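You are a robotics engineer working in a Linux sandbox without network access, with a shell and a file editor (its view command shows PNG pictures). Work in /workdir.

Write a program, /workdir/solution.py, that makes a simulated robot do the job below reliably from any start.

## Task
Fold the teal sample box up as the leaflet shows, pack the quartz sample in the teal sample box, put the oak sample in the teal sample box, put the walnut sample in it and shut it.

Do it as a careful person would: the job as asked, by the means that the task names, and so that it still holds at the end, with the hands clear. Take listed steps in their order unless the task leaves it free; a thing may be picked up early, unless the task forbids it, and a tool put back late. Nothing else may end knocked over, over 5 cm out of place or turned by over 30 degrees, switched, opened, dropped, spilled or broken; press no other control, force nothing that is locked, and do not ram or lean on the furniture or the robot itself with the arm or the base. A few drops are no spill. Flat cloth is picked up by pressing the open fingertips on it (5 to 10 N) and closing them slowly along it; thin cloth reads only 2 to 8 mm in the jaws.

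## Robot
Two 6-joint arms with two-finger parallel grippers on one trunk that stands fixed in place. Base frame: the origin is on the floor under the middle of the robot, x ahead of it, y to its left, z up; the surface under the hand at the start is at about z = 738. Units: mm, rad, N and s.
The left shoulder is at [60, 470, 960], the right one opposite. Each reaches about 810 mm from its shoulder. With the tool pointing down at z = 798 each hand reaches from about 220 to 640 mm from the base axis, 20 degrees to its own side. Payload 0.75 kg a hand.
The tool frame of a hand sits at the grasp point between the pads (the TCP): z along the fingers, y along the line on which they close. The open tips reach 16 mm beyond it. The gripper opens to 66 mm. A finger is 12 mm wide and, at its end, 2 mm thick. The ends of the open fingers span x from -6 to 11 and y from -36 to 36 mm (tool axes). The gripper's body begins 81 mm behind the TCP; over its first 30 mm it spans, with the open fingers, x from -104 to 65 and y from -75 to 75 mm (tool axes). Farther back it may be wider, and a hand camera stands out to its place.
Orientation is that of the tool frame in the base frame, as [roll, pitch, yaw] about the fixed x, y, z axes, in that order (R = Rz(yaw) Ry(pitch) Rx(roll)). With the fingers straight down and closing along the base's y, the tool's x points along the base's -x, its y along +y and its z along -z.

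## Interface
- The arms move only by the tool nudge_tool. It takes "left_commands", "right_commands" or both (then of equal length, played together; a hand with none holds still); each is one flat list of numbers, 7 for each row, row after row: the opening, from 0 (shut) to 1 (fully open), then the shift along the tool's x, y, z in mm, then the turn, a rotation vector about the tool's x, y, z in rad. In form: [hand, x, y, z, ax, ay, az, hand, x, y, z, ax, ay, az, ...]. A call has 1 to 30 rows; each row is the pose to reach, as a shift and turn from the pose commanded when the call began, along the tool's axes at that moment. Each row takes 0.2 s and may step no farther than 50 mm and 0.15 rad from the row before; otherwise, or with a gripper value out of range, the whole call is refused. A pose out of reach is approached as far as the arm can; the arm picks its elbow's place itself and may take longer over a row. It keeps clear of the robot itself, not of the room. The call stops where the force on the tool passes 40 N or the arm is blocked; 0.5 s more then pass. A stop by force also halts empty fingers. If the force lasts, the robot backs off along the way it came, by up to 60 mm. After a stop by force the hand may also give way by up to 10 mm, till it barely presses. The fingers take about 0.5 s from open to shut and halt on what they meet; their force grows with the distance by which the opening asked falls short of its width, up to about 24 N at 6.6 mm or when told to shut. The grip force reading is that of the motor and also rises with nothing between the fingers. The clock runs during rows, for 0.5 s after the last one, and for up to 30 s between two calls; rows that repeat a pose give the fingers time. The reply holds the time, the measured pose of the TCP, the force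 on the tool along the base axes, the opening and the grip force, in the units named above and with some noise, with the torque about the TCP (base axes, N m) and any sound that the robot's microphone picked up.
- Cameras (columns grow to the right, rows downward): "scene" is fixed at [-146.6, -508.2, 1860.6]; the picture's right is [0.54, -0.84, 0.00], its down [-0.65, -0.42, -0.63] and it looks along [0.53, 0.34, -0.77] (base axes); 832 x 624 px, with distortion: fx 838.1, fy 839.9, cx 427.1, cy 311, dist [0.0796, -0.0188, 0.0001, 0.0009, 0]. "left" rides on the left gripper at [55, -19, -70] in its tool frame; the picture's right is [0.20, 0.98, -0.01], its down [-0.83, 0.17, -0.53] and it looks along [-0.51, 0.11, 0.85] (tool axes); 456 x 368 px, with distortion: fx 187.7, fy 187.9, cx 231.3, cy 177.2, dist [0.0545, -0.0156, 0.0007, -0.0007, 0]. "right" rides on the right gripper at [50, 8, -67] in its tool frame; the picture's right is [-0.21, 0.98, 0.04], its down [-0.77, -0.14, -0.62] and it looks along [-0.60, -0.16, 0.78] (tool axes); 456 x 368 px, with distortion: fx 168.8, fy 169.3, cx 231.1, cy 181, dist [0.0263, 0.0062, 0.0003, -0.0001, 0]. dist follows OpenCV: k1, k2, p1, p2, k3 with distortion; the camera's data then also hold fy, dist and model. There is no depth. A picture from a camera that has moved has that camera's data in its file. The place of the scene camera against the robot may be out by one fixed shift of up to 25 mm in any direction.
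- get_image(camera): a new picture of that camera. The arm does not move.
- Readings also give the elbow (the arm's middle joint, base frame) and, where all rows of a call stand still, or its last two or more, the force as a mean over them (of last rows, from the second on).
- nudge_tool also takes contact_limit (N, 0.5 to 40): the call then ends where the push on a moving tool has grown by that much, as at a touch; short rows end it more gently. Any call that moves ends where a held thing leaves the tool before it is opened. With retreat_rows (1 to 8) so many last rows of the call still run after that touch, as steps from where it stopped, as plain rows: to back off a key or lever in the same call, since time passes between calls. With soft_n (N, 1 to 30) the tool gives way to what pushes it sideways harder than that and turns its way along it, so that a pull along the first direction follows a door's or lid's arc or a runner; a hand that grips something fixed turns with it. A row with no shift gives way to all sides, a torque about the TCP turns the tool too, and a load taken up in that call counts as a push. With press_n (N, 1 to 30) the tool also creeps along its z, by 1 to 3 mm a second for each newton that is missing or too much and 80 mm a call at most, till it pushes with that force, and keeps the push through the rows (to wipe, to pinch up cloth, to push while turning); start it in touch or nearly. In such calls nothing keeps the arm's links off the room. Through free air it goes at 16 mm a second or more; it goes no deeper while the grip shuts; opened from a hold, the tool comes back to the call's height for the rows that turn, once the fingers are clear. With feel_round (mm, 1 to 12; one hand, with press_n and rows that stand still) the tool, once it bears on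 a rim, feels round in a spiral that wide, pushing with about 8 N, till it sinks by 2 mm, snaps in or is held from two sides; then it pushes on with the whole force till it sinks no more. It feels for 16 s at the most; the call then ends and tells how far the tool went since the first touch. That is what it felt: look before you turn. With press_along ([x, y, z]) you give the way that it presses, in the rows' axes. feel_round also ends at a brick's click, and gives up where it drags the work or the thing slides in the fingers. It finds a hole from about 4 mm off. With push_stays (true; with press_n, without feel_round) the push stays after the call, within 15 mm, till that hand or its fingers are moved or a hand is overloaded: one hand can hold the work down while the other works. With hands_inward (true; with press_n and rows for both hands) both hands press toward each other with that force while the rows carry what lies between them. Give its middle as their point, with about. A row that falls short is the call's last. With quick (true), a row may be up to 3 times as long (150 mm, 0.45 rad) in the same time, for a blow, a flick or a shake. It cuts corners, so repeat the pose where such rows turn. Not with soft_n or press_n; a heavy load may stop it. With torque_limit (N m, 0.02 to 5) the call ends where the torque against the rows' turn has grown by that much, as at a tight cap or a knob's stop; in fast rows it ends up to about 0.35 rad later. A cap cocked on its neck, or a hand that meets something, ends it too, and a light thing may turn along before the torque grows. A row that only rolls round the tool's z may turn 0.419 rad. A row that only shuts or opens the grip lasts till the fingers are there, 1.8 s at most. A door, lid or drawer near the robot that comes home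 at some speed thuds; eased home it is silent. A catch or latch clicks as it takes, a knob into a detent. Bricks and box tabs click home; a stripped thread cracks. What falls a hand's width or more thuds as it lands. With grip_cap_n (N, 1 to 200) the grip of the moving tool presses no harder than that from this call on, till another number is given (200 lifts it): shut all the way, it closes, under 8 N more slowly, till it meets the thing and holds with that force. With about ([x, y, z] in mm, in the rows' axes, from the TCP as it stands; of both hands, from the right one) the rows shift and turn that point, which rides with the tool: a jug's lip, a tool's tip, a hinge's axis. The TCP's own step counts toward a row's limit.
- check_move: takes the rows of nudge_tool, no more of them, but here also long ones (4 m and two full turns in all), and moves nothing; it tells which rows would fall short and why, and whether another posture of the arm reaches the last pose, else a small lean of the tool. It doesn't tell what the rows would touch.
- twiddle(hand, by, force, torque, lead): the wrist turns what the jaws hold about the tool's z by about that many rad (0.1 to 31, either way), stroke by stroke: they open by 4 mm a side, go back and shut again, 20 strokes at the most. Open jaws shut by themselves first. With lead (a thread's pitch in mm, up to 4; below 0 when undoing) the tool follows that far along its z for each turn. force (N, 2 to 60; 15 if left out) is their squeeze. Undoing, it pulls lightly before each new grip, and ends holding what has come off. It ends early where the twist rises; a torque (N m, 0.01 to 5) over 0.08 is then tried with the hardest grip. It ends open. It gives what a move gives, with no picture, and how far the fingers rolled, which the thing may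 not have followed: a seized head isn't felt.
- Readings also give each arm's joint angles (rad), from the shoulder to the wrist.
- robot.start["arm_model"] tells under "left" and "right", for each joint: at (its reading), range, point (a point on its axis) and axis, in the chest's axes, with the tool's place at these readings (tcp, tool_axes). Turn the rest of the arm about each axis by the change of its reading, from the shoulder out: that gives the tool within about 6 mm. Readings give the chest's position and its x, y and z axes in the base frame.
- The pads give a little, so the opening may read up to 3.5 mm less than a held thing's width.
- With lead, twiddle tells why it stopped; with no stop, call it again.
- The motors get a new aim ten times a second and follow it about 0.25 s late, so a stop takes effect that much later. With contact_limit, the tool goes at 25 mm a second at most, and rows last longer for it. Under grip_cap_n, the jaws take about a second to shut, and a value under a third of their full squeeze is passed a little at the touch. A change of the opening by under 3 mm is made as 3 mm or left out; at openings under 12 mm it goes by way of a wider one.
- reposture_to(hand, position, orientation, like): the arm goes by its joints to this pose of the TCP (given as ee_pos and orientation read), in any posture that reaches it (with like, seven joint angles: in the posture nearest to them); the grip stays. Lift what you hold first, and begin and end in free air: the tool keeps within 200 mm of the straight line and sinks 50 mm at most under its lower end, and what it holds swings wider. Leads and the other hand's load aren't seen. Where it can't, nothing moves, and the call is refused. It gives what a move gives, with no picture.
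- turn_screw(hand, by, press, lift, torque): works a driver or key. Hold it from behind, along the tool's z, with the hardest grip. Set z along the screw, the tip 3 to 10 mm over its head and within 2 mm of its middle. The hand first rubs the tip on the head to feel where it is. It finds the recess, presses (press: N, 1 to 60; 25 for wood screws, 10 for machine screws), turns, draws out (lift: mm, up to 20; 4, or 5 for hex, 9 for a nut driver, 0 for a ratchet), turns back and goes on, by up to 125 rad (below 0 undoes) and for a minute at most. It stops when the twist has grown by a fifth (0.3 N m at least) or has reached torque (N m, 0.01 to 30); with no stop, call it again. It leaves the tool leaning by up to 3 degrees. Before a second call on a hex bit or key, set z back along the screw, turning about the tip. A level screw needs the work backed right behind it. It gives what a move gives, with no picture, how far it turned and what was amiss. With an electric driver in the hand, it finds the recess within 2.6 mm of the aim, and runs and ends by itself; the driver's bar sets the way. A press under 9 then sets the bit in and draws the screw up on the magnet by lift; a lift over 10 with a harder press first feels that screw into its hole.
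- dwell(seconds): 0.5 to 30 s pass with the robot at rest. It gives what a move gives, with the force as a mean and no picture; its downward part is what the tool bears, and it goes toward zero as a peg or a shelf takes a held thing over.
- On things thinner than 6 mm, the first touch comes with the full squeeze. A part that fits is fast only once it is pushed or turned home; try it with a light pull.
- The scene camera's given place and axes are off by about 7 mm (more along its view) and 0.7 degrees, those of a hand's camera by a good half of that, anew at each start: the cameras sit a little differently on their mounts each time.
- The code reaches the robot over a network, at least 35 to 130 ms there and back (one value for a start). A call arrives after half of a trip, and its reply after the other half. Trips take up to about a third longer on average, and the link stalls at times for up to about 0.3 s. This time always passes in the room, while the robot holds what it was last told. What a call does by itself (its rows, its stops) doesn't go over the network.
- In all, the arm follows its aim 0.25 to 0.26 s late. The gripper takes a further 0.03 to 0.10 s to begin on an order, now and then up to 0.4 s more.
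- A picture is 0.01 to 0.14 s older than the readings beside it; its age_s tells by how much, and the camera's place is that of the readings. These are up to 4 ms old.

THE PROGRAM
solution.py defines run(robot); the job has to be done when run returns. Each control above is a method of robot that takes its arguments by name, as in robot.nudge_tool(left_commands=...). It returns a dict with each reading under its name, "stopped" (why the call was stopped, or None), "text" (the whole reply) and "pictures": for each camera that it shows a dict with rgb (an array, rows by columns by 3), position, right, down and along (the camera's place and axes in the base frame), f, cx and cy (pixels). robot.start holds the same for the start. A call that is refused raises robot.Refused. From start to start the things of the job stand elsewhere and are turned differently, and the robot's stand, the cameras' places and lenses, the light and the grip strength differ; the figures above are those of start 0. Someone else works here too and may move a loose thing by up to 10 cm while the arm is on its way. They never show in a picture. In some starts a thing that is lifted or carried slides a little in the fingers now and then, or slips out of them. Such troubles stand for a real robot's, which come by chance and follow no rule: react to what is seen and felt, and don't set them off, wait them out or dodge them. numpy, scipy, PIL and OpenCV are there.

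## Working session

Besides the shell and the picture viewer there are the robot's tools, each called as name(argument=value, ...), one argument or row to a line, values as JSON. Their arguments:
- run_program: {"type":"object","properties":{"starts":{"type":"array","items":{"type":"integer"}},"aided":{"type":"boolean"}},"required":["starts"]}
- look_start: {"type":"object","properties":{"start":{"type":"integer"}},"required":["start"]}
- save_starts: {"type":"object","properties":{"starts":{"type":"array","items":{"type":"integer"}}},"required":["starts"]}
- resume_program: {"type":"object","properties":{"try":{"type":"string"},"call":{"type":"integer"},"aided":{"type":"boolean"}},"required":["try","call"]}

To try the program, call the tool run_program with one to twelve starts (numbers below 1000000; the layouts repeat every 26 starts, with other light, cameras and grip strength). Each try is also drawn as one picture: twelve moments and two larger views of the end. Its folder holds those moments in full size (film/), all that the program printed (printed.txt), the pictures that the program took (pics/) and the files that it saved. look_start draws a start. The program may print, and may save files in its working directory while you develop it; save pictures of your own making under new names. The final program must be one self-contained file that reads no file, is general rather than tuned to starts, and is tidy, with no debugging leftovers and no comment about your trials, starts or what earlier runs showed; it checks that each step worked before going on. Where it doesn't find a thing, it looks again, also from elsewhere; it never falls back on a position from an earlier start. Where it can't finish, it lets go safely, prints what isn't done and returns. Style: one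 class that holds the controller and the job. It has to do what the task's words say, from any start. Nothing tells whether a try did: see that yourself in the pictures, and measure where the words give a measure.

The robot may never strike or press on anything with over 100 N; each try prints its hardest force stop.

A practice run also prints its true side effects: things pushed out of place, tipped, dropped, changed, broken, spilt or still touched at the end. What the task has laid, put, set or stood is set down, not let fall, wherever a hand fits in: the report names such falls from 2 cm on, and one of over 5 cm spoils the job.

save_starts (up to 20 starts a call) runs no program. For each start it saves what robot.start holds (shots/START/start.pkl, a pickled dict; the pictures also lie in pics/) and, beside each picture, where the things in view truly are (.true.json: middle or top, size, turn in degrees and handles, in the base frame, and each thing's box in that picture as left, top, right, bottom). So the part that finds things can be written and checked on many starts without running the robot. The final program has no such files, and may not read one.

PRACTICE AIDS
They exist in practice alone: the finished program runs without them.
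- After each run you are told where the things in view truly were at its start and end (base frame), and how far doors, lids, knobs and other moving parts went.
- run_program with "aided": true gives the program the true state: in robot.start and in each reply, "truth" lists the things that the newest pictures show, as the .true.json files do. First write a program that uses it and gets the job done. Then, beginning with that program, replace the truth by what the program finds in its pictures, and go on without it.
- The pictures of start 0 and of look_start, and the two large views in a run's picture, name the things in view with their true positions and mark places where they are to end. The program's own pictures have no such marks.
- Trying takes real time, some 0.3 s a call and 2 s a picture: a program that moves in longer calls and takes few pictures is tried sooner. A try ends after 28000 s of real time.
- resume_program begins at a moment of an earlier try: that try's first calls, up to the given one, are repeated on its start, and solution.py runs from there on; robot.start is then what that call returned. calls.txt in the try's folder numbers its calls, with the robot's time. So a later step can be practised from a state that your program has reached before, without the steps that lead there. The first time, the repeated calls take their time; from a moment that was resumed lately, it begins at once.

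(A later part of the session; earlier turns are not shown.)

```bash
cd /workdir && awk 'length>120' box.py | head; wc -l box.py; cp box.py box_101.py; sed -n 1,420p box.py
```

```text
1759 box.py
"""Fold a mailer box from its flat blank, pack three samples in it and shut it.

Lengths are in mm and forces in N. Joint angles are in rad, fold and hand angles in degrees.
The box frame lies in the middle of the box's base: x away from the robot, y toward the lid, z up.

The flat blank serves as the pattern on which the cameras and the arms' joint offsets are calibrated.
Folded card springs back by about half, so each panel is folded well over, measured in the pictures
and folded again until it stays where it belongs.
"""
import contextlib
import functools
import itertools
import re

import cv2
import numpy as np
from numpy.linalg import norm
from scipy.ndimage import map_coordinates
from scipy.spatial.transform import Rotation

AHEAD, LEFT, UP = np.eye(3)
LEVEL = AHEAD + LEFT

# The arms.
HANDS = ('left', 'right')
CAMERAS = (*HANDS, 'scene')
OTHER = {'left': 'right', 'right': 'left'}
SIDE = {'left': -1.0, 'right': 1.0}
SHOULDER = {'left': np.array([60., 470., 960.]), 'right': np.array([60., -470., 960.])}
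UPPER_ARM, FOREARM, WRIST_TO_TCP = np.array([59.55, 0., 300.]), 300., 199.7
JOINT_MIN = np.array([-3.054, -1.815, .035, -3.054, -1.832, -3.054])
JOINT_MAX = np.array([3.054, 1.2217, 3.106, 3.054, 2.199, 3.054])
PLAN_MIN = JOINT_MIN + [.05, .05, .5, .1, .05, .06]
PLAN_MAX = JOINT_MAX - [.05, .06, .05, .1, .05, .06]
STIFFNESS = np.array([70., 300., 310., 88., 150., 10.])  # N m per rad
FRICTION = np.array([2.4, 2.3, 7., 2., 3.2, 2.5]) * 1e-3  # rad by which a joint trails its command
LOAD_FRICTION = np.array([0, 1.64, 0, 0, 1, 0]) * 1e-3  # the same, per N m of weight
SAG = np.array([0, 2.4, 2.2, 8.5, 4.3, 0]) * 1e-3  # rad per N m of weight
FINGERTIP = np.array([4., 0., 16.])
FINGER_CORNERS = np.array([[8.7, 32.6, 16.], [8.7, -32.6, 16.]])
BODY_BALLS = [[0, y, -102, 29] for y in (-54, -20, 20, 54)] + [[-77, 0, -115, 40], [0, 0, -150, 38], [0, 0, -200, 40]]
FINGER_BALLS = [[12, 13, -60, 16], [-12, 13, -60, 16], [0, 10, -35, 16], [1, 7, -15, 11], [2, 3, 3, 6]]
PLATFORM_FRONT, PLATFORM_TOP = 185., 833.
OPEN = 66.


def mirrored(half):
    return half + [(-x, y) for x, y in half[::-1]]


def blank_panels():
    """Each panel's parent, a point on its crease, its direction from the crease and its outline."""
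    panels = {
        'base': (None, 0 * LEFT, 0 * LEFT, mirrored([(91.5, -96.5), (91.5, 96.6)])),
        'front wall': ('base', -96.5 * LEFT, -LEFT, mirrored([(92.5, -147.5), (92.5, -96.5)])),
        'wall top': ('front wall', -147.5 * LEFT, -LEFT, mirrored([(89, -154.5), (89, -147.5)])),
        'inner wall': ('wall top', -154.5 * LEFT, -LEFT, mirrored(
            [(33, -204.5), (34, -207.4), (66, -207.4), (67, -204.5), (85.6, -204.5), (88.5, -154.5)])),
        'back wall': ('base', 96.6 * LEFT, LEFT, mirrored([(90.5, 96.6), (90.5, 147.7)])),
        'lid': ('back wall', 147.7 * LEFT, LEFT, mirrored([(87, 147.7), (87, 330.7)])),
        'flap': ('lid', 330.7 * LEFT, LEFT, mirrored([(80.9, 330.7), (69.1, 373)]))}
    for side, k in (('near ', -1), ('far ', 1)):
        for name, parent, crease, out, outline in (
                ('side', 'base', 91.5, k * AHEAD, [(91.5, -93), (142.5, -93), (142.5, 93), (91.5, 93)]),
                ('front ear', side + 'side', 93, -LEFT,
                 [(94.3, -153.2), (131, -153), (140.4, -133.7), (140.6, -93), (94.3, -93)]),
                ('back ear', side + 'side', 93, LEFT,
                 [(94.3, 93), (140.6, 93), (140, 132.5), (130.5, 151.3), (94.3, 151.6)]),
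                ('wing', 'lid', 87, k * AHEAD,
                 [(87, 154), (99.8, 158.2), (111.2, 169.8), (120.1, 184), (128, 200), (128, 306.8), (87, 323)])):
            panels[side + name] = parent, crease * out, out, [(k * x, y) for x, y in outline][::k]
    return panels


# The box.
PANELS = blank_panels()
EARS = [name for name in PANELS if name.endswith(' ear')]
FRONT, BACK = ('front wall', 'wall top'), ('back wall', 'lid')
CREASE_MOMENT = 230.  # N mm at which a long crease yields
TRAY_HOME, LID_HOME = (419., 0.), (415., -105.)  # where both hands best reach the tray, and the lid
# The spots of the box frame that the table has to bear: at all times, and for each panel's fold.
FOOTING = {'base': [(-50, -45), (0, -82)], 'near side': [(-160, 5)], 'near wing': [(-145, 212)],
           'near front ear': [(-91, 25), (-72, -92)], 'near back ear': [(-91, -25)],
           'front wall': [(0, -224), (-72, -92)], 'inner wall': [(-72, -92)]}
# The spots near which nothing may stand: the blank's far corners, and the left hand's place behind the lid.
ELBOW_ROOM = [(143, -153), (143, 0), (143, 152), (128, 307), (100, 400), (100, 500)]
# To fold a panel that lies flat: the hand, its place along the crease, the fingers' direction at first and
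# at last, the spot that the other hand pins, and the push against the panel's edge.
FLAT_FOLDS = {
    'near side': ('right', 5, (.22, .25, -.95), (0, .25, -1), (45, 18), 14),
    'far side': ('right', -60, (-.23, .62, -.75), (0, .6, -.8), (-55, -48), 14),
    'front wall': ('right', 0, (.15, .25, -.95), (0, .3, -.95), (0, 50), 9),
    'far wing': ('left', 212, (-.24, -.4, -.9), (0, -.35, -.95), (-45, 195), 15),
    'near wing': ('right', 212, (.22, .35, -.92), (0, .35, -.95), (40, 222), 12),
    'flap': ('left', 0, (.3, -.24, -.92), (.2, 0, -1), (0, 170), 14)}

# The samples, in their order, each with its place and turn in the box.
SLOTS = {'quartz': (0, 38, 0), 'oak': (35, -34, 90), 'walnut': (-35, -34, 90)}
# How each looks beside its white label: its brightness, its warmth, and how much of the label its name leaves blank.
LOOKS = {'quartz': (.46, -.01, 0), 'oak': (.62, .25, .3), 'walnut': (.34, .14, 0)}
SAMPLE_CORNERS = np.array([[x, y, 0] for x in (-40, 40) for y in (-24, 24)])
SAMPLE_TOP = 18.5
LABEL = np.array([12.3, -10.8, 0])

# The map of the table.
AREA, CELL = ((100, 850), (-850, 750)), 5.
GRID = np.stack(np.meshgrid(*[np.arange(*span, CELL) for span in AREA], indexing='ij'), -1)
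DISTANCE = {hand: norm(GRID - SHOULDER[hand][:2], axis=2) for hand in HANDS}


def unit(v):
    return np.asarray(v, float) / norm(v)


def rot_x(a):
    c, s = np.cos(a), np.sin(a)
    return np.array([[1, 0, 0], [0, c, -s], [0, s, c]])


def rot_y(a):
    c, s = np.cos(a), np.sin(a)
    return np.array([[c, 0, s], [0, 1, 0], [-s, 0, c]])


def rot_z(a):
    c, s = np.cos(a), np.sin(a)
    return np.array([[c, -s, 0], [s, c, 0], [0, 0, 1]])


def rotvec(R):
    return Rotation.from_matrix(R).as_rotvec()


def rotmat(v):
    return Rotation.from_rotvec(v).as_matrix()


def pose(R, p):
    T = np.eye(4)
    T[:3, :3], T[:3, 3] = R, p
    return T


def shifted(p):
    return pose(np.eye(3), p)


def lift(T, z):
    return shifted(z * UP) @ T


def inv(T):
    return pose(T[:3, :3].T, -T[:3, :3].T @ T[:3, 3])


def apply(T, points):
    return np.asarray(points, float) @ T[:3, :3].T + T[:3, 3]


def blend(A, B, u):
    return pose(A[:3, :3] @ rotmat(u * rotvec(A[:3, :3].T @ B[:3, :3])), A[:3, 3] + u * (B[:3, 3] - A[:3, 3]))


def strides(A, B, mm, rad):
    """How many steps of this size lie between two poses."""
    return max(norm(B[:3, 3] - A[:3, 3]) / mm, norm(rotvec(A[:3, :3].T @ B[:3, :3])) / rad)


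def turned(a, b, degrees):
    """The direction a, turned toward b."""
    return np.cos(np.radians(degrees)) * a + np.sin(np.radians(degrees)) * b


def tilted(azimuth, tilt, closing):
    """Fingers that close along the azimuth 'closing' and are then tilted from straight down toward 'azimuth'."""
    return rotmat(np.radians(tilt) * turned(-LEFT, AHEAD, azimuth)) @ rot_z(np.radians(closing - 90)) @ rot_y(np.pi)


def facing(along, edge):
    """Fingers that point one way, with their inner faces along the direction 'edge'."""
    z = unit(along)
    y = unit(np.cross(z, edge))
    return np.c_[np.cross(y, z), y, z]


def chain(hand, q):
    """The tool's pose, and a point on each joint's axis and these axes."""
    side, shoulder = SIDE[hand], SHOULDER[hand]
    R0 = rot_z(side * q[0])
    R1 = R0 @ rot_y(q[1])
    R2 = R1 @ rot_y(q[2])
    R3 = R2 @ rot_z(side * q[3])
    R4 = R3 @ rot_y(q[4])
    R5 = R4 @ rot_z(side * q[5])
    elbow = shoulder + R1 @ UPPER_ARM
    wrist = elbow + FOREARM * R2[:, 2]
    points = np.array([shoulder, shoulder, elbow, wrist, wrist, wrist])
    axes = np.array([side * UP, R0[:, 1], R0[:, 1], side * R2[:, 2], R3[:, 1], side * R4[:, 2]])
    return pose(R5, wrist + WRIST_TO_TCP * R5[:, 2]), points, axes


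def forward(hand, q):
    return chain(hand, q)[0]


def jacobian(hand, q, point=(0, 0, 0)):
    T, points, axes = chain(hand, q)
    return np.vstack([np.cross(axes, apply(T, point) - points).T, axes.T])


def postures(hand, T):
    """The joint angles for a tool pose, with the wrist bent either way."""
    side, upper, knee = SIDE[hand], norm(UPPER_ARM), np.arctan2(UPPER_ARM[0], UPPER_ARM[2])
    wrist = T[:3, 3] - WRIST_TO_TCP * T[:3, 2] - SHOULDER[hand]
    yaw = np.arctan2(wrist[1], wrist[0])
    bend = np.arccos(np.clip((wrist @ wrist - upper ** 2 - FOREARM ** 2) / (2 * upper * FOREARM), -1, 1))
    pitch = np.arctan2(norm(wrist[:2]), wrist[2]) - np.arctan2(FOREARM * np.sin(bend), upper + FOREARM * np.cos(bend))
    M = (rot_z(yaw) @ rot_y(pitch + bend)).T @ T[:3, :3]
    return [np.array([side * yaw, pitch - knee, bend + knee, side * np.arctan2(k * M[1, 2], k * M[0, 2]),
                      k * np.arccos(np.clip(M[2, 2], -1, 1)), side * np.arctan2(k * M[2, 1], -k * M[2, 0])])
            for k in (1, -1)]


def gravity(hand, q):
    """The torque of the arm's weight at each joint (N m)."""
    T, P, axes = chain(hand, q)
    links = ((1, .79, P[1] + .7 * (P[2] - P[1])), (2, .74, P[2] + .62 * (P[3] - P[2])),
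             (5, .85, apply(T, [-4, 0, -105])))
    return sum(mass * 9.81e-3 * (np.cross(centre - P, -UP) * axes).sum(1) * (np.arange(6) <= joint)
               for joint, mass, centre in links)


def within_reach(hand, T):
    """A pose in free air, drawn toward the shoulder as far as the arm's length asks."""
    wrist = T[:3, 3] - 215 * T[:3, 2] - SHOULDER[hand]
    return shifted(-wrist * max(0, 1 - 560 / norm(wrist))) @ T


def aside(hand, x=300, y=300, z=950):
    """A pose for a hand in free air on its own side."""
    return pose(tilted(0, 0, 90 + 20 * SIDE[hand]), [x, -y * SIDE[hand], z])


def camera_pose(picture):
    u, _, v = np.linalg.svd(np.array([picture['right'], picture['down'], picture['along']], float).T)
    return pose(u @ v, picture['position'])


def lens(view):
    return np.array([[view['f'], 0, view['cx']], [0, view['fy'], view['cy']], [0, 0, 1]]), np.array(view['dist'], float)


def project(view, points):
    """The pixels of points given in the camera's axes."""
    x, y = (points[..., i] / np.maximum(points[..., 2], 1e-3) for i in (0, 1))
    k1, k2, p1, p2, k3 = view['dist']
    r2, a, b = np.minimum(x * x + y * y, 3.5), np.clip(x, -2, 2), np.clip(y, -2, 2)
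    radial = 1 + r2 * (k1 + r2 * (k2 + r2 * k3))
    return np.stack([view['cx'] + view['f'] * (x * radial + 2 * p1 * a * b + p2 * (r2 + 2 * a * a)),
                     view['cy'] + view['fy'] * (y * radial + 2 * p2 * a * b + p1 * (r2 + 2 * b * b))], -1)


def tealness(rgb):
    return (rgb[..., 1] + .4 * rgb[..., 2] - 1.4 * rgb[..., 0]) / (rgb.sum(-1) + 30)


def blur(image, sigma):
    return cv2.GaussianBlur(np.float32(image), (0, 0), sigma)


def grow(image, size):
    return cv2.dilate(np.float32(image), np.ones((size, size)))


def disc(size):
    return cv2.getStructuringElement(cv2.MORPH_ELLIPSE, (size, size))


def morph(image, kind, size):
    return cv2.morphologyEx(image, kind, np.ones((size, size)))


def descend(residuals, x, spread, scales):
    """Robust least squares with a prior on x; one step for each scale, beyond which a residual counts little."""
    for scale in scales:
        r = residuals(x)
        J = np.array([residuals(x + .2 * e) - residuals(x - .2 * e) for e in np.eye(len(x))]).T / .4
        weight = 1 / (1 + (r / scale) ** 2) ** 2 / (4 * scale ** 2)
        x = x - np.linalg.solve(J.T @ (J * weight[:, None]) + np.diag(1 / spread ** 2),
                                J.T @ (weight * r) + x / spread ** 2)
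    return x


def panel_poses(fold):
    """Each panel's move from its place in the flat blank. The two creases of the wall top bend alike."""
    poses = {'base': np.eye(4)}
    for name, (parent, crease, out, _) in list(PANELS.items())[1:]:
        a = np.radians(fold['wall top' if name == 'inner wall' else name])
        R = rot_y(-a * out[0]) if out[0] else rot_x(a * out[1])
        poses[name] = poses[parent] @ pose(R, crease - R @ crease)
    return np.array(list(poses.values()))


def on_lid(wall, lid, r, outside=2):
    """The point at r from the lid's crease, for these folds of the back wall and the lid."""
    return (PANELS['back wall'][1] + 51 * turned(LEFT, UP, wall) + r * turned(LEFT, UP, wall + lid)
            + outside * turned(LEFT, UP, wall + lid - 90))


def on_front(wall, roll, r, outside=0):
    """The point at r from the inner wall's crease, for these folds of the front wall and the wall top."""
    return PANELS['front wall'][1] + sum(length * turned(-LEFT, UP, wall + a) for length, a in (
        (51, 0), (7, roll), (r, 2 * roll), (outside, 2 * roll - 90)))


def border(a, b):
    """Points along the four sides of a rectangle with the half sizes a and b."""
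    u = np.linspace(-.85, .85, 14)[:, None]
    return np.array([k * a * AHEAD + u * b * LEFT for k in (1, -1)] + [u * a * AHEAD + k * b * LEFT for k in (1, -1)])


def cell(points):
    index = np.round((np.asarray(points)[..., :2] - GRID[0, 0]) / CELL)
    return np.int32(np.clip(index, 0, np.array(GRID.shape[:2]) - 1))


def hull_cells(points):
    cells = np.zeros(GRID.shape[:2], np.uint8)
    return cv2.fillConvexPoly(cells, cv2.convexHull(cell(points)[:, ::-1].copy()), 1) > 0


def depth(cells):
    """How far each cell lies inside an area; below zero outside it."""
    inside, outside = (cv2.distanceTransform(np.uint8(mask), cv2.DIST_L2, 0).clip(0, 200) for mask in (cells, ~cells))
    return CELL * (inside - outside)


def read(grid, points):
    index = cell(points)
    return grid[index[..., 0], index[..., 1]]


def best_cell(worth):
    return GRID[np.unravel_index(worth.argmax(), worth.shape)]


class BoxPacker:
    """The controller of both arms, and the job. A step that goes wrong raises RuntimeError."""

    def __init__(self, robot):
        self.robot, self.last = robot, robot.start
        self.mount = {}
        for hand in HANDS:
            R = Rotation.from_euler('xyz', self.last[hand + '_orientation']).as_matrix()
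            self.mount[hand] = inv(pose(R, self.last[hand + '_ee_pos'])) @ camera_pose(self.last['pictures'][hand])
        # Per camera: its shift, its turn (mrad) and the bias of its edges (px); for a hand also the offsets of
        # the joints (mrad) and the shift of the shoulder.
        self.cal = {'scene': np.zeros(7), 'left': np.zeros(16), 'right': np.zeros(16)}
        self.want = {hand: self.joints(hand) for hand in HANDS}  # where the joints are meant to be
        self.cmd = {hand: self.resting_command(hand) for hand in HANDS}  # the poses last commanded
        self.lean = {hand: np.zeros(6) for hand in HANDS}  # which way each joint's friction is loaded
        self.jaw = {hand: min(OPEN, self.width(hand)) for hand in HANDS}
        self.finger_y = dict.fromkeys(HANDS, 0.)  # where across the jaws the working fingertip is
        self.force = {hand: np.zeros(3) for hand in HANDS}  # what that fingertip is to exert
        self.pushing = dict(self.force)  # how far the commands have got toward that
        self.rows, self.carrying, self.clicks = [], False, 0
        self.box = shifted(740 * UP)
        self.fold = dict.fromkeys(PANELS, 0.)
        self.samples = {}
        # Cells that were seen as bare table, that the job's things have lain on, and where a finger felt no table.
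        self.bare, self.covered, self.void = np.zeros((3, *GRID.shape[:2]), bool)
        self.strange = np.zeros(GRID.shape[:2])  # how many more views show something else than show table
        self.outline = self.outline_distances()
        self.mesh = self.panel_mesh()

    # ------------------------------------------------------------------ the arms

    def joints(self, hand):
        """The measured joint angles, refined by the finer reading of the tool's position."""
        q = np.delete(self.last[hand + '_joint angles'], 2)
        J = jacobian(hand, q)[:3]
        miss = self.last[hand + '_ee_pos'] - forward(hand, q)[:3, 3]
        return q + J.T @ np.linalg.solve(J @ J.T + 1e4 * np.eye(3), miss)

    def width(self, hand):
        return self.last[hand + '_gripper_width']

    def resting_command(self, hand):
        q = self.joints(hand)
        return forward(hand, q - .76 * SAG * gravity(hand, q))

    def arm(self, hand, q):
        """The chain as it truly stands for these joint readings."""
        offsets, shift = self.cal[hand][7:13] * 1e-3, self.cal[hand][13:]
        T, points, axes = chain(hand, q + offsets)
        return shifted(shift) @ T, points + shift, axes

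    def tip(self, hand):
        return self.arm(hand, self.joints(hand))[0] @ shifted(FINGERTIP)

    def goal(self, hand):
        return self.arm(hand, self.want[hand])[0] @ shifted(FINGERTIP)

    def lag(self, hand):
        """How far the working fingertip is short of its goal, along the box's axes."""
        point = self.finger_y[hand] * LEFT
        return (apply(self.goal(hand), point) - apply(self.tip(hand), point)) @ self.box[:3, :3]

    def leverage(self, hand, q):
        return jacobian(hand, q + self.cal[hand][7:13] * 1e-3, FINGERTIP + self.finger_y[hand] * LEFT)[:3]

    def balls(self, hand, q):
        """Spheres that wrap the hand and forearm: their centres and radii, and the last joint that moves each."""
        T, P, _ = self.arm(hand, q)
        fingers = [[x, k * (self.jaw[hand] / 2 + y), z, r] for k in (1, -1) for x, y, z, r in FINGER_BALLS]
        balls = np.array([*BODY_BALLS, [*self.mount[hand][:3, 3] - 8 * UP, 17], *fingers])
        centres = np.vstack([apply(T, balls[:, :3]), [P[3] + u * (P[2] - P[3]) for u in (.15, .3, .5)]])
        return centres, np.r_[balls[:, 3], [34] * 3], np.r_[[5] * len(balls), [2] * 3]

    def gaps(self, centres, radii, other):
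```

```bash
cd /workdir && sed -n 420,860p box.py
```

```text
    def gaps(self, centres, radii, other):
        """Clearances from the robot's platform, the table and the other arm, and the ways in which they grow."""
        away = np.maximum(centres - [PLATFORM_FRONT, 0, PLATFORM_TOP], 1e-3) * (AHEAD + UP)
        yield norm(away, axis=1) - radii - 10, away / norm(away, axis=1, keepdims=True)
        yield np.where(radii > 16, centres[:, 2] - radii - self.box[2, 3] - 8, 99), np.tile(UP, (len(radii), 1))
        if other is not None:
            gap = norm(centres[:, None] - other[0], axis=2) - radii[:, None] - other[1] - 10
            away = centres - other[0][gap.argmin(1)]
            yield gap.min(1), away / norm(away, axis=1, keepdims=True)

    def solve(self, hand, T, near, other, stay):
        """Joints for a tip pose, with the orientation giving way to limits and obstacles; also both misses."""
        q, work = near.copy(), self.finger_y[hand] * LEFT
        for step in range(40):
            F, points, axes = self.arm(hand, q)
            tip, over = apply(F, FINGERTIP + work), np.clip(q, PLAN_MIN, PLAN_MAX) - q
            miss, twist = apply(T, work) - tip, rotvec(T[:3, :3] @ F[:3, :3].T)
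            J = [3 * np.cross(axes, tip - points).T, 25 * axes.T, stay * np.eye(6), np.diag(600. * (over != 0))]
            errors, overlap = [3 * miss, 25 * twist, stay * (near - q), 600 * over], 0
            centres, radii, joint = self.balls(hand, q)
            for gap, way in self.gaps(centres, radii, other):
                for i in np.flatnonzero(gap < 0):
                    J.append(1.5 * np.cross(axes, centres[i] - points) @ way[i] * (np.arange(6) <= joint[i]))
                    errors.append([-1.5 * gap[i]])
                    overlap = max(overlap, -gap[i])
            J = np.vstack(J)
            change = np.linalg.solve(J.T @ J + (20 + 2 * step ** 2) * np.eye(6), J.T @ np.concatenate(errors))
            q = q + change * .25 / max(abs(change).max(), .25)
            if abs(change).max() < 2e-4:
                break
        return q, max(norm(miss), overlap / 3, 100 * abs(over).max()), norm(twist)

    def best_posture(self, hand, T, other):
        offsets = self.cal[hand][7:13] * 1e-3
        options = [self.solve(hand, T, np.clip(q - offsets, PLAN_MIN, PLAN_MAX), other, .3)
                   for q in postures(hand, T @ shifted(-FINGERTIP))]
        q, miss, _ = min(options, key=lambda o: o[1] + 3 * o[2] + .15 * abs(o[0][3]) + .03 * abs(o[0][5]))
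        if miss > 2:
            raise RuntimeError(f'the {hand} hand cannot reach {T[:3, 3].round()}')
        return q

    def command(self, hand):
        """The pose to ask for, so that the soft joints come where they are meant to be and push as they should."""
        q = self.want[hand]
        weight = gravity(hand, q)
        push = self.leverage(hand, q).T @ self.pushing[hand] * 1e-3 / STIFFNESS
        lead = (FRICTION + LOAD_FRICTION * abs(weight)) * self.lean[hand]
        return forward(hand, np.clip(q + lead - SAG * weight + push, JOINT_MIN, JOINT_MAX))

    def play(self, tracks, jaws=None, rate=5, gentle=False, later=False):
        """Run rows of joint angles while the forces change by at most 'rate' a row; 'later' joins the next call."""
        count = len(next(iter(tracks.values())))
        for k in range(count):
            for hand, track in tracks.items():
                step, change = track[k] - self.want[hand], self.force[hand] - self.pushing[hand]
                swap = np.clip(step / .0003, -.17, .17) if gentle else step / .0015
                self.lean[hand] = np.clip(self.lean[hand] + swap, -1, 1)
                self.pushing[hand] = self.pushing[hand] + change / min(count - k, norm(change) // rate + 1)
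                self.want[hand] = track[k]
            self.jaw.update({hand: widths[k] for hand, widths in (jaws or {}).items()})
            self.rows.append({hand: (self.command(hand), self.jaw[hand]) for hand in tracks})
        if not later:
            self.send()

    def call(self, control, **arguments):
        try:
            reply = getattr(self.robot, control)(**arguments)
        except self.robot.Refused as refusal:
            raise RuntimeError(f'{control} was refused: {refusal}') from refusal
        self.clicks += sum(line.count('click') for line in reply['text'].split('\n') if 'heard' in line)
        return reply

    def send(self):
        """Send the waiting rows, cut into steps and calls that the robot takes."""
        rows, self.rows, slips = self.rows, [], 0
        while rows:
            fine = [{hand: (self.cmd[hand], 0) for hand in rows[0]}]
            for new in rows:
                old = fine[-1]
                n = 1 + int(max(strides(old[hand][0], new[hand][0], 48, .14) for hand in new))
                fine += [{hand: (blend(old[hand][0], T, (i + 1) / n), jaw) for hand, (T, jaw) in new.items()}
                         for i in range(n)]
            commands = {hand + '_commands': [] for hand in fine[0]}
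            for row in fine[1:31]:
                for hand, (T, jaw) in row.items():
                    D, opening = inv(self.cmd[hand]) @ T, np.clip(jaw / OPEN, 0, 1)
                    commands[hand + '_commands'] += np.r_[opening, D[:3, 3], rotvec(D[:3, :3])].tolist()
            self.last = self.call('nudge_tool', **commands)
            text, stop = self.last['text'], self.last['stopped']
            cut = re.search(r'stopped in row (\d+)', text) or re.search(r'arm can: row (\d+)', text)
            done = int(cut.group(1)) if cut else len(fine[1:31])
            self.cmd.update({hand: T for hand, (T, _) in fine[done].items()})
            rows = fine[done + 1:]
            if stop:
                self.cmd = {hand: self.resting_command(hand) for hand in HANDS}
            if stop and 'left the tool' in stop and not self.carrying and slips < 5:
                # Card that slides out from between the fingers is no mishap.
                both = {hand: (self.command(hand), self.jaw[hand]) for hand in HANDS}
                rows, slips = [{**both, **row} for row in rows or fine[-1:]], slips + 1
            elif stop or cut:
                for hand in HANDS if stop else fine[0]:
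                    self.want[hand] = self.joints(hand)
                raise RuntimeError(stop or 'a pose was out of reach')

    def resync(self):
        """In free air, make the robot's commanded poses exactly those that are on record here."""
        for hand, T in self.cmd.items():
            try:
                self.last = self.call('reposture_to', hand=hand, position=T[:3, 3].tolist(),
                                      orientation=Rotation.from_matrix(T[:3, :3]).as_euler('xyz').tolist(),
                                      like=np.insert(self.want[hand], 2, 0).tolist())
            except RuntimeError as trouble:
                print(trouble)

    def path(self, speed=60, hold=0, jaw=None, rate=5, gentle=False, later=False, **poses):
        """Take the hands that are named along straight lines through tip poses, and rest for 'hold' rows."""
        poses = {hand: [self.goal(hand), *(P if isinstance(P, list) else [P])] for hand, P in poses.items()}
        tracks = {hand: [self.want[hand]] for hand in HANDS}
        for k in range(1, len(next(iter(poses.values())))):
            n = 1 + int(max(strides(P[k - 1], P[k], .2 * speed, np.clip(.0015 * speed, .04, .125))
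                            for P in poses.values()))
            for i, (hand, P) in itertools.product(range(n), poses.items()):
                other = self.balls(OTHER[hand], tracks[OTHER[hand]][-1])
                q, miss, _ = self.solve(hand, blend(P[k - 1], P[k], (i + 1) / n), tracks[hand][-1], other, 8)
                if miss > 2:
                    raise RuntimeError(f'the {hand} hand cannot reach {P[k][:3, 3].round()}')
                tracks[hand].append(q)
        parts = np.int32(np.max([abs(np.diff(tracks[hand], axis=0)).max(1) for hand in poses], 0) // .2 + 1)
        tracks = {hand: [a + (b - a) * (i + 1) / n for a, b, n in zip(Q, Q[1:], parts) for i in range(n)]
                  + Q[-1:] * hold for hand, Q in tracks.items() if hand in poses}
        jaws = {hand: np.r_[np.linspace(self.jaw[hand], width, parts.sum() + 1)[1:], [width] * hold]
                for hand, width in (jaw or {}).items()}
        self.play(tracks, jaws, rate, gentle, later)

    def move(self, hand, *poses, **options):
        self.path(**options, **{hand: list(poses)})

    def work(self, hand, *poses, **options):
        """Move one hand while the other stays and takes up its force."""
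        self.path(**options, **{hand: list(poses), OTHER[hand]: [self.goal(OTHER[hand])] * len(poses)})

    def rise(self, height, *hands):
        self.path(speed=120, **{hand: lift(self.goal(hand), height) for hand in hands})

    def swing(self, **poses):
        """Go through free air by the joints."""
        ends, longest = {}, 0
        for hand, T in poses.items():
            other = OTHER[hand]
            settled = other in ends or other not in poses
            obstacle = self.balls(other, ends.get(other, self.want[other])) if settled else None
            ends[hand] = self.best_posture(hand, T, obstacle)
            way = [forward(hand, q) for q in np.linspace(self.want[hand], ends[hand], 9)]
            longest = max(longest, *(strides(A, B, 36, .125) for A, B in zip(way, way[1:])))
        eased = .5 - .5 * np.cos(np.linspace(0, np.pi, int(4 * np.pi * longest) + 3)[1:, None])
        self.play({hand: self.want[hand] + eased * (q - self.want[hand]) for hand, q in ends.items()})

    def grip(self, hand, width, rows=1):
        self.jaw[hand] = width
        self.play({hand: [self.want[hand]] * rows})

    def exert(self, hand, force, rows):
        self.force[hand] = force
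        self.play({hand: [self.want[hand]] * rows})

    def push(self, hand, force):
        """Set a hand's force along the box's axes; a hand that pins the box leans against it."""
        other = OTHER[hand]
        self.force[hand] = self.box[:3, :3] @ force
        if self.force[other][2]:
            self.force[other] = -.55 * self.force[hand] * LEVEL + self.force[other] * UP

    def bear(self, hand, way, most):
        """Push harder along a way (box frame), by what the fingertip's lag asks."""
        along = self.box[:3, :3] @ way
        give = ((along @ self.leverage(hand, self.want[hand])) ** 2 / STIFFNESS).sum() * 1e-3
        for _ in range(3):
            self.exert(hand, along * np.clip(norm(self.force[hand]) + self.lag(hand) @ way / give, 0, most), 2)

    def pin(self, hand, T, force):
        self.move(hand, lift(T, 12), speed=120)
        self.move(hand, lift(T, 1))
        self.exert(hand, -force * UP, 4)

    def unpin(self, hand):
        self.exert(hand, 0 * UP, 4)
        self.move(hand, *[lift(self.goal(hand), z) for z in (3, 7, 12, 110)], speed=150)

    def let_go(self):
        """Stop pushing, open the jaws a little and draw both hands clear, as far as that goes."""
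        self.rows, self.carrying = [], False
        for hand in HANDS:
            self.force[hand], self.finger_y[hand] = 0 * UP, 0.
            self.jaw[hand] = np.clip(self.width(hand) + 12, 25, OPEN)
        with contextlib.suppress(RuntimeError):
            self.play({hand: [self.want[hand]] * 3 for hand in HANDS}, rate=99)
        for hand in HANDS:
            T = self.goal(hand)
            rise = max(5, self.box[2, 3] + (300 if self.fold['back wall'] > 8 else 140) - T[2, 3])
            back = -min(rise, 60) * T[:3, 2] * LEVEL
            for shift in (back, 0 * back):
                with contextlib.suppress(RuntimeError):
                    self.move(hand, lift(T, 2), lift(T, 4),
                              *[shifted(shift) @ lift(T, z) for z in (min(rise, 60), rise)])
                    break

    def at(self, point, R, across=0):
        """The hand pose that puts the spot this far across the jaws at a point of the box frame."""
        return self.box @ pose(R, point - across * R[:, 1])

    def reaching(self, hand, point, closing):
        """The fingertips at a point, tilted away from the shoulder no more than the reach asks."""
        x, y, _ = point - SHOULDER[hand]
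        tilt = np.arcsin(np.clip((np.hypot(x, y) - 555) / 215, 0, .8))
        return pose(tilted(np.degrees(np.arctan2(y, x)), np.degrees(tilt), closing), point)

    def one_finger(self, point, R, side):
        """The lowest corner of the open finger on this side at a point of the box frame."""
        return self.at(point + 4.5 * abs(R[2, 0]) * UP, R, FINGER_CORNERS[0, 1] * np.sign(R[:, 1] @ side))

    def pinning(self, hand, x, y):
        return self.at([x, y, 4], facing([-.2 * np.sign(x - 20), .45 * SIDE[hand], -1], SIDE[hand] * LEFT))

    def astride(self, point, lean, width=0):
        """Fingers that close along the box's length: one tip at the point, the other 'width' toward the lid."""
        return self.at(point + width / 2 * turned(LEFT, UP, lean), facing(turned(-UP, LEFT, lean), -AHEAD))

    # ------------------------------------------------------------------ pictures and calibration

    def look(self, *cameras):
        return [self.view(camera, self.call('get_image', camera=camera)['pictures'][camera]) for camera in cameras]

    def view(self, camera, picture):
        view = dict(picture, camera=camera)
        if camera in HANDS:
            q = np.delete(self.last[camera + '_joint angles'], 2)
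            T, F = camera_pose(picture) @ inv(self.mount[camera]), forward(camera, q)
            J = jacobian(camera, q) * np.repeat([1, 200], 3)[:, None]
            miss = np.r_[T[:3, 3] - F[:3, 3], 200 * rotvec(T[:3, :3] @ F[:3, :3].T)]
            view['q'] = q + np.linalg.solve(J.T @ J + 400 * np.eye(6), J.T @ miss)
        return view

    def eye(self, view, cal=None):
        """The true pose of the camera that took a view."""
        camera = view['camera']
        cal = self.cal[camera] if cal is None else cal
        seat = pose(rotmat(cal[3:6] * 1e-3), cal[:3])
        if camera in HANDS:
            return shifted(cal[13:]) @ forward(camera, view['q'] + cal[7:13] * 1e-3) @ self.mount[camera] @ seat
        return camera_pose(view) @ seat

    def from_above(self, view, image, area, step, height):
        """An image of a view, laid out on a level plane: rows along x, columns along y."""
        x, y = np.meshgrid(*[np.arange(*span, step) for span in area], indexing='ij')
        points = apply(inv(self.eye(view)), np.stack([x, y, np.full_like(x, height)], -1))
        pixels = np.float32(project(view, points))
        pixels[points[..., 2] < 10] = -9
        return cv2.remap(image, pixels[..., 0], pixels[..., 1], cv2.INTER_CUBIC)

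    @staticmethod
    def outline_distances():
        """A map, in mm steps, of the signed distance to the flat blank's outline."""
        card = np.zeros((3600, 2400), np.uint8)
        for *_, outline in PANELS.values():
            cv2.fillPoly(card, [np.int32(np.round(np.add(outline, [300, 370]) * 4))], 1)
        for slot in (232, 333):
            card[1114:1132, 4 * slot:4 * (slot + 35)] = 0
        outside, inside = (cv2.distanceTransform(mask, cv2.DIST_L2, 0) for mask in (1 - card, card))
        return (outside - inside)[::4, ::4] / 4 + .12

    def off_blank(self, x, y):
        return map_coordinates(self.outline, [y + 370, x + 300], order=1, mode='nearest', output=float)

    @staticmethod
    def traced(view):
        """A view with its teal and its wood marked, and with the rays along which the two meet."""
        rgb = blur(view['rgb'], .6)
        tint = tealness(blur(rgb, .8))
        teal, wood = tint > .15, (tint < -.02) & (rgb[..., 0] > 60)
        beside, rim = wood & (grow(teal, 15) > 0), np.zeros((0, 3))
        if beside.sum() > 50:
            ground, card = unit(np.median(rgb[beside], 0)), np.median(rgb[teal], 0)
            share = rgb @ (card - ground * (card @ ground))
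            share = share / np.maximum(grow(cv2.blur(share, (3, 3)), 7), 1) - .5
            between, pixels = (grow(teal, 5) > 0) & (grow(wood, 7) > 0), []
            for dy, dx in ((0, 1), (1, 0)):
                beyond = np.roll(share, (-dy, -dx), (0, 1))
                y, x = np.add(np.nonzero((between & (share * beyond < 0))[2:-2, 2:-2]), 2)
                u = share[y, x] / (share[y, x] - beyond[y, x])
                pixels.append(np.c_[x + dx * u, y + dy * u])
            pixels = np.vstack(pixels)[::3, None].copy()
            if len(pixels) > 13:
                rays = cv2.undistortPointsIter(pixels, *lens(view), None, None, (3, 30, 1e-9))[:, 0]
                rim = np.c_[rays, np.ones(len(rays))]
        return dict(view, teal=teal, wood=wood, rim=rim)

    def misfit(self, view, eye):
        """How far (px) the rim in a view lies from the flat blank's outline, for a camera pose in the box frame."""
        rays = view['rim'] @ eye[:3, :3].T
        far = (1.5 - eye[2, 3]) / np.minimum(rays[:, 2], -.05)
        return self.off_blank(*(eye[:2, 3] + far[:, None] * rays[:, :2]).T) / (far / view['f'] + .5)

    def finger_pixels(self, views):
        """Where the outer corners of the open fingertips show in the pictures of one hand."""
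        grey, found = blur(np.mean([view['rgb'][..., 1] for view in views], 0), .5), []
        mount = self.mount[views[0]['camera']]

        def pixels(shift, marks):
            """For a shift of the camera, spots given by their share along and across each finger's outline."""
            points = [[corner + [4 * u - 8 * v * (1 + u), 6 * k * u * (1 - v), -16 * u] for u, v in marks]
                      for k, corner in zip((1, -1), FINGER_CORNERS)]
            return project(views[0], apply(inv(mount), points) - shift)

        shifts = np.array(list(itertools.product(range(-14, 15), range(-14, 15), range(-26, 27, 2))))
        shares = .15, .3, .6, 1, 1.5
        inside = list(itertools.product(shares, (.25, .75)))
        outside = [*itertools.product(shares, (-.3, 1.3)), *itertools.product((-.2, -.3), (0, 1))]
        on, off = (map_coordinates(np.log(grey.T + 5), pixels(shifts[:, None, None], marks).T, order=1, mode='nearest')
                   for marks in (inside, outside))
        for pixel, end, back in pixels(shifts[np.argmax(off.mean((0, 1)) - on.mean((0, 1)))], [(0, 0), (0, 1), (1, 0)]):
            out = unit(unit(pixel - back) + unit(pixel - end))
            across = np.array([-out[1], out[0]])
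            for size in (12, 8):
                u, v = np.meshgrid(*[np.linspace(-size, size, 121)] * 2, indexing='ij')
                grid = np.float32(pixel + u[..., None] * out + v[..., None] * across)
                patch = cv2.remap(grey, grid[..., 0], grid[..., 1], cv2.INTER_LINEAR)
                dark = patch < (np.percentile(patch[:20], 15) + np.median(patch[90:, 30:91])) / 2
                parts = cv2.connectedComponents(np.uint8(dark))[1]
                finger = parts == np.bincount(parts[:20].ravel(), minlength=2)[1:].argmax() + 1
                if finger.any():
                    a, b = (u + v / 2)[finger].max(), (u - v / 2)[finger].max()
                    pixel = pixel + out * (a + b) / 2 + across * (a - b)
            found.append(pixel)
        return np.array(found)

    def calibrate(self, views, scales):
        """Fit the blank's pose, the cameras' seats and the joints' offsets; tells which share of the rim fits."""
        own = {camera: [view for view in views if view['camera'] == camera] for camera in CAMERAS}
        fingers = {hand: self.finger_pixels(own[hand]) for hand in HANDS}
        part = {'scene': slice(4, 11), 'left': slice(11, 27), 'right': slice(27, 43)}
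        start = self.box

        def blank(x):
            return start @ pose(rot_z(x[3] * 1e-3), x[:3])

        @functools.lru_cache(maxsize=None)
        def errors(camera, place, cal):
            cal, to_blank = np.array(cal), inv(blank(place))
            found = [self.misfit(view, to_blank @ self.eye(view, cal)) - cal[6] for view in own[camera]]
            if camera in HANDS:
                seat = self.mount[camera] @ pose(rotmat(cal[3:6] * 1e-3), cal[:3])
                off = project(own[camera][0], apply(inv(seat), FINGER_CORNERS)) - fingers[camera]
                found.append(np.tile(.1 * off.ravel(), 1000))
            return np.concatenate(found)

        seat_spread = [4, 4, 7] + [6] * 3 + [.3]
        arm_spread = [30] * 3 + [60] * 3 + [4] * 3
        spread = np.array([1e3] * 4 + [20] * 3 + [10] * 3 + [.3] + (seat_spread + arm_spread) * 2)
        x = descend(lambda x: np.concatenate([errors(c, tuple(x[:4]), tuple(x[part[c]])) for c in CAMERAS]),
                    np.concatenate([np.zeros(4), *(self.cal[camera] for camera in part)]), spread, scales)
        self.box, self.cal = blank(x), {camera: x[part[camera]] for camera in CAMERAS}
        return np.mean(np.concatenate([abs(self.misfit(view, inv(self.box) @ self.eye(view))) < 1.5 for view in views]))

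    def match_blank(self, views):
        """The flat blank's rough pose, by matching its shape on a map of the table, and how well it matches."""
        plan = sum(self.from_above(view, np.float32(view['teal']) - .7 * np.float32(view['wood']),
                                   ((-200, 1100), (-900, 1000)), 8., self.box[2, 3]) for view in views)
        x, y = np.meshgrid(*[np.arange(-400, 401, 8.)] * 2, indexing='ij')
        found = []
        for a in np.radians(np.arange(-180, 180, 4)):
            shape = np.float32(self.off_blank(np.cos(a) * x + np.sin(a) * y, np.cos(a) * y - np.sin(a) * x) < 0)
            _, score, _, (column, row) = cv2.minMaxLoc(cv2.matchTemplate(plan, shape, cv2.TM_CCORR))
            found.append((score / shape.sum(), a, 200 + 8 * row, -500 + 8 * column))
        score, a, x, y = max(found)
        return pose(rot_z(a), [x, y, self.box[2, 3]]), score

    def find_blank(self):
        """Find the flat blank from high above the table; gives the views."""
        self.jaw = dict.fromkeys(HANDS, OPEN)
        for stand in ((270, 200, 1080), (300, 380, 1100), (400, 200, 1100)):
            self.swing(**{hand: aside(hand, *stand) for hand in HANDS})
            self.resync()
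            views = [self.traced(view) for view in self.look(*CAMERAS)]
            rough, score = self.match_blank(views)
            if score > .9:
                break
        else:
            raise RuntimeError('the flat box is not to be seen')

        def blank(x):
            return rough @ pose(rot_z(x[2] * 1e-3), x * LEVEL)

        self.box = blank(descend(lambda x: np.concatenate([self.misfit(v, inv(blank(x)) @ self.eye(v)) for v in views]),
                                 np.zeros(3), np.full(3, 1e3), (20, 14, 10, 7, 5, 3, 2, 1.5, 1.5)))
        return views

    def survey(self, views, stands):
        """Look at the flat blank from more stands (azimuth, tilt, closing line, distance) and calibrate on it."""
        views, middle = list(views), apply(self.box, 75 * LEFT)[1]
        for azimuth, tilt, closing, distance in stands:
            poses = {}
            for hand, side in SIDE.items():
                R = tilted(side * azimuth, tilt, 90 + side * (closing - 90))
                aim = apply(self.box, (75 - 185 * side) * LEFT)
                x, y, z = aim - R @ apply(self.mount[hand], distance * unit([0, -.3, 1]))
                place = np.clip(x, 280, 500), middle - side * max(side * (middle - y), 150), max(z, aim[2] + 110)
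                poses[hand] = within_reach(hand, pose(R, place))
            with contextlib.suppress(RuntimeError):
                self.swing(**poses)
                views += [self.traced(view) for view in self.look(*HANDS)]
        fitting = self.calibrate(views, (8, 6, 4, 3, 2, 2, 1.5, 1.5, 1.5))
        self.see_samples(views)
        self.map_table(views)
        return fitting > .7

    # ------------------------------------------------------------------ the box's place and folds

    def panel_mesh(self):
        """Convex hulls of the panels, and short pieces of their cut edges, for drawing the box."""
        hulls, cuts = [], []
        for index, (*_, outline) in enumerate(PANELS.values()):
            hull = cv2.convexHull(np.float32(outline))[:, 0].astype(float)
            hulls.append(hull[np.minimum(np.arange(8), len(hull) - 1)])
            for start, end in zip(hull, np.roll(hull, -1, 0)):
                out = unit([end[1] - start[1], start[0] - end[0], 0])
                points = np.linspace(start, end, int(norm(end - start) / 14) + 2)
                free = self.off_blank(*((points[:-1] + points[1:]) / 2 + 3 * out[:2]).T) > 1
                cuts += [(index, [[*a, -1.5], [*a, 1.5], [*b, 1.5], [*b, -1.5]], out)
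                         for a, b in zip(points[:-1][free], points[1:][free])]
        hulls = np.array(hulls)
        normals = (np.roll(hulls, -1, 1) - hulls)[..., ::-1] * [1, -1]
        solid = np.concatenate([np.dstack([hulls, np.full(hulls.shape[:2], z)]) for z in (-1.5, 1.5)], 1)
        owner, quad, out = map(np.array, zip(*cuts))
        return dict(hull=solid, normal=normals, limit=(normals * hulls).sum(2), owner=owner, quad=quad, out=out)

    @staticmethod
    def subpixels(K, points):
        points = points @ K.T
        return np.int32(16 * points[..., :2] / np.maximum(points[..., 2:], 15))

    def evidence(self, view, scale):
```

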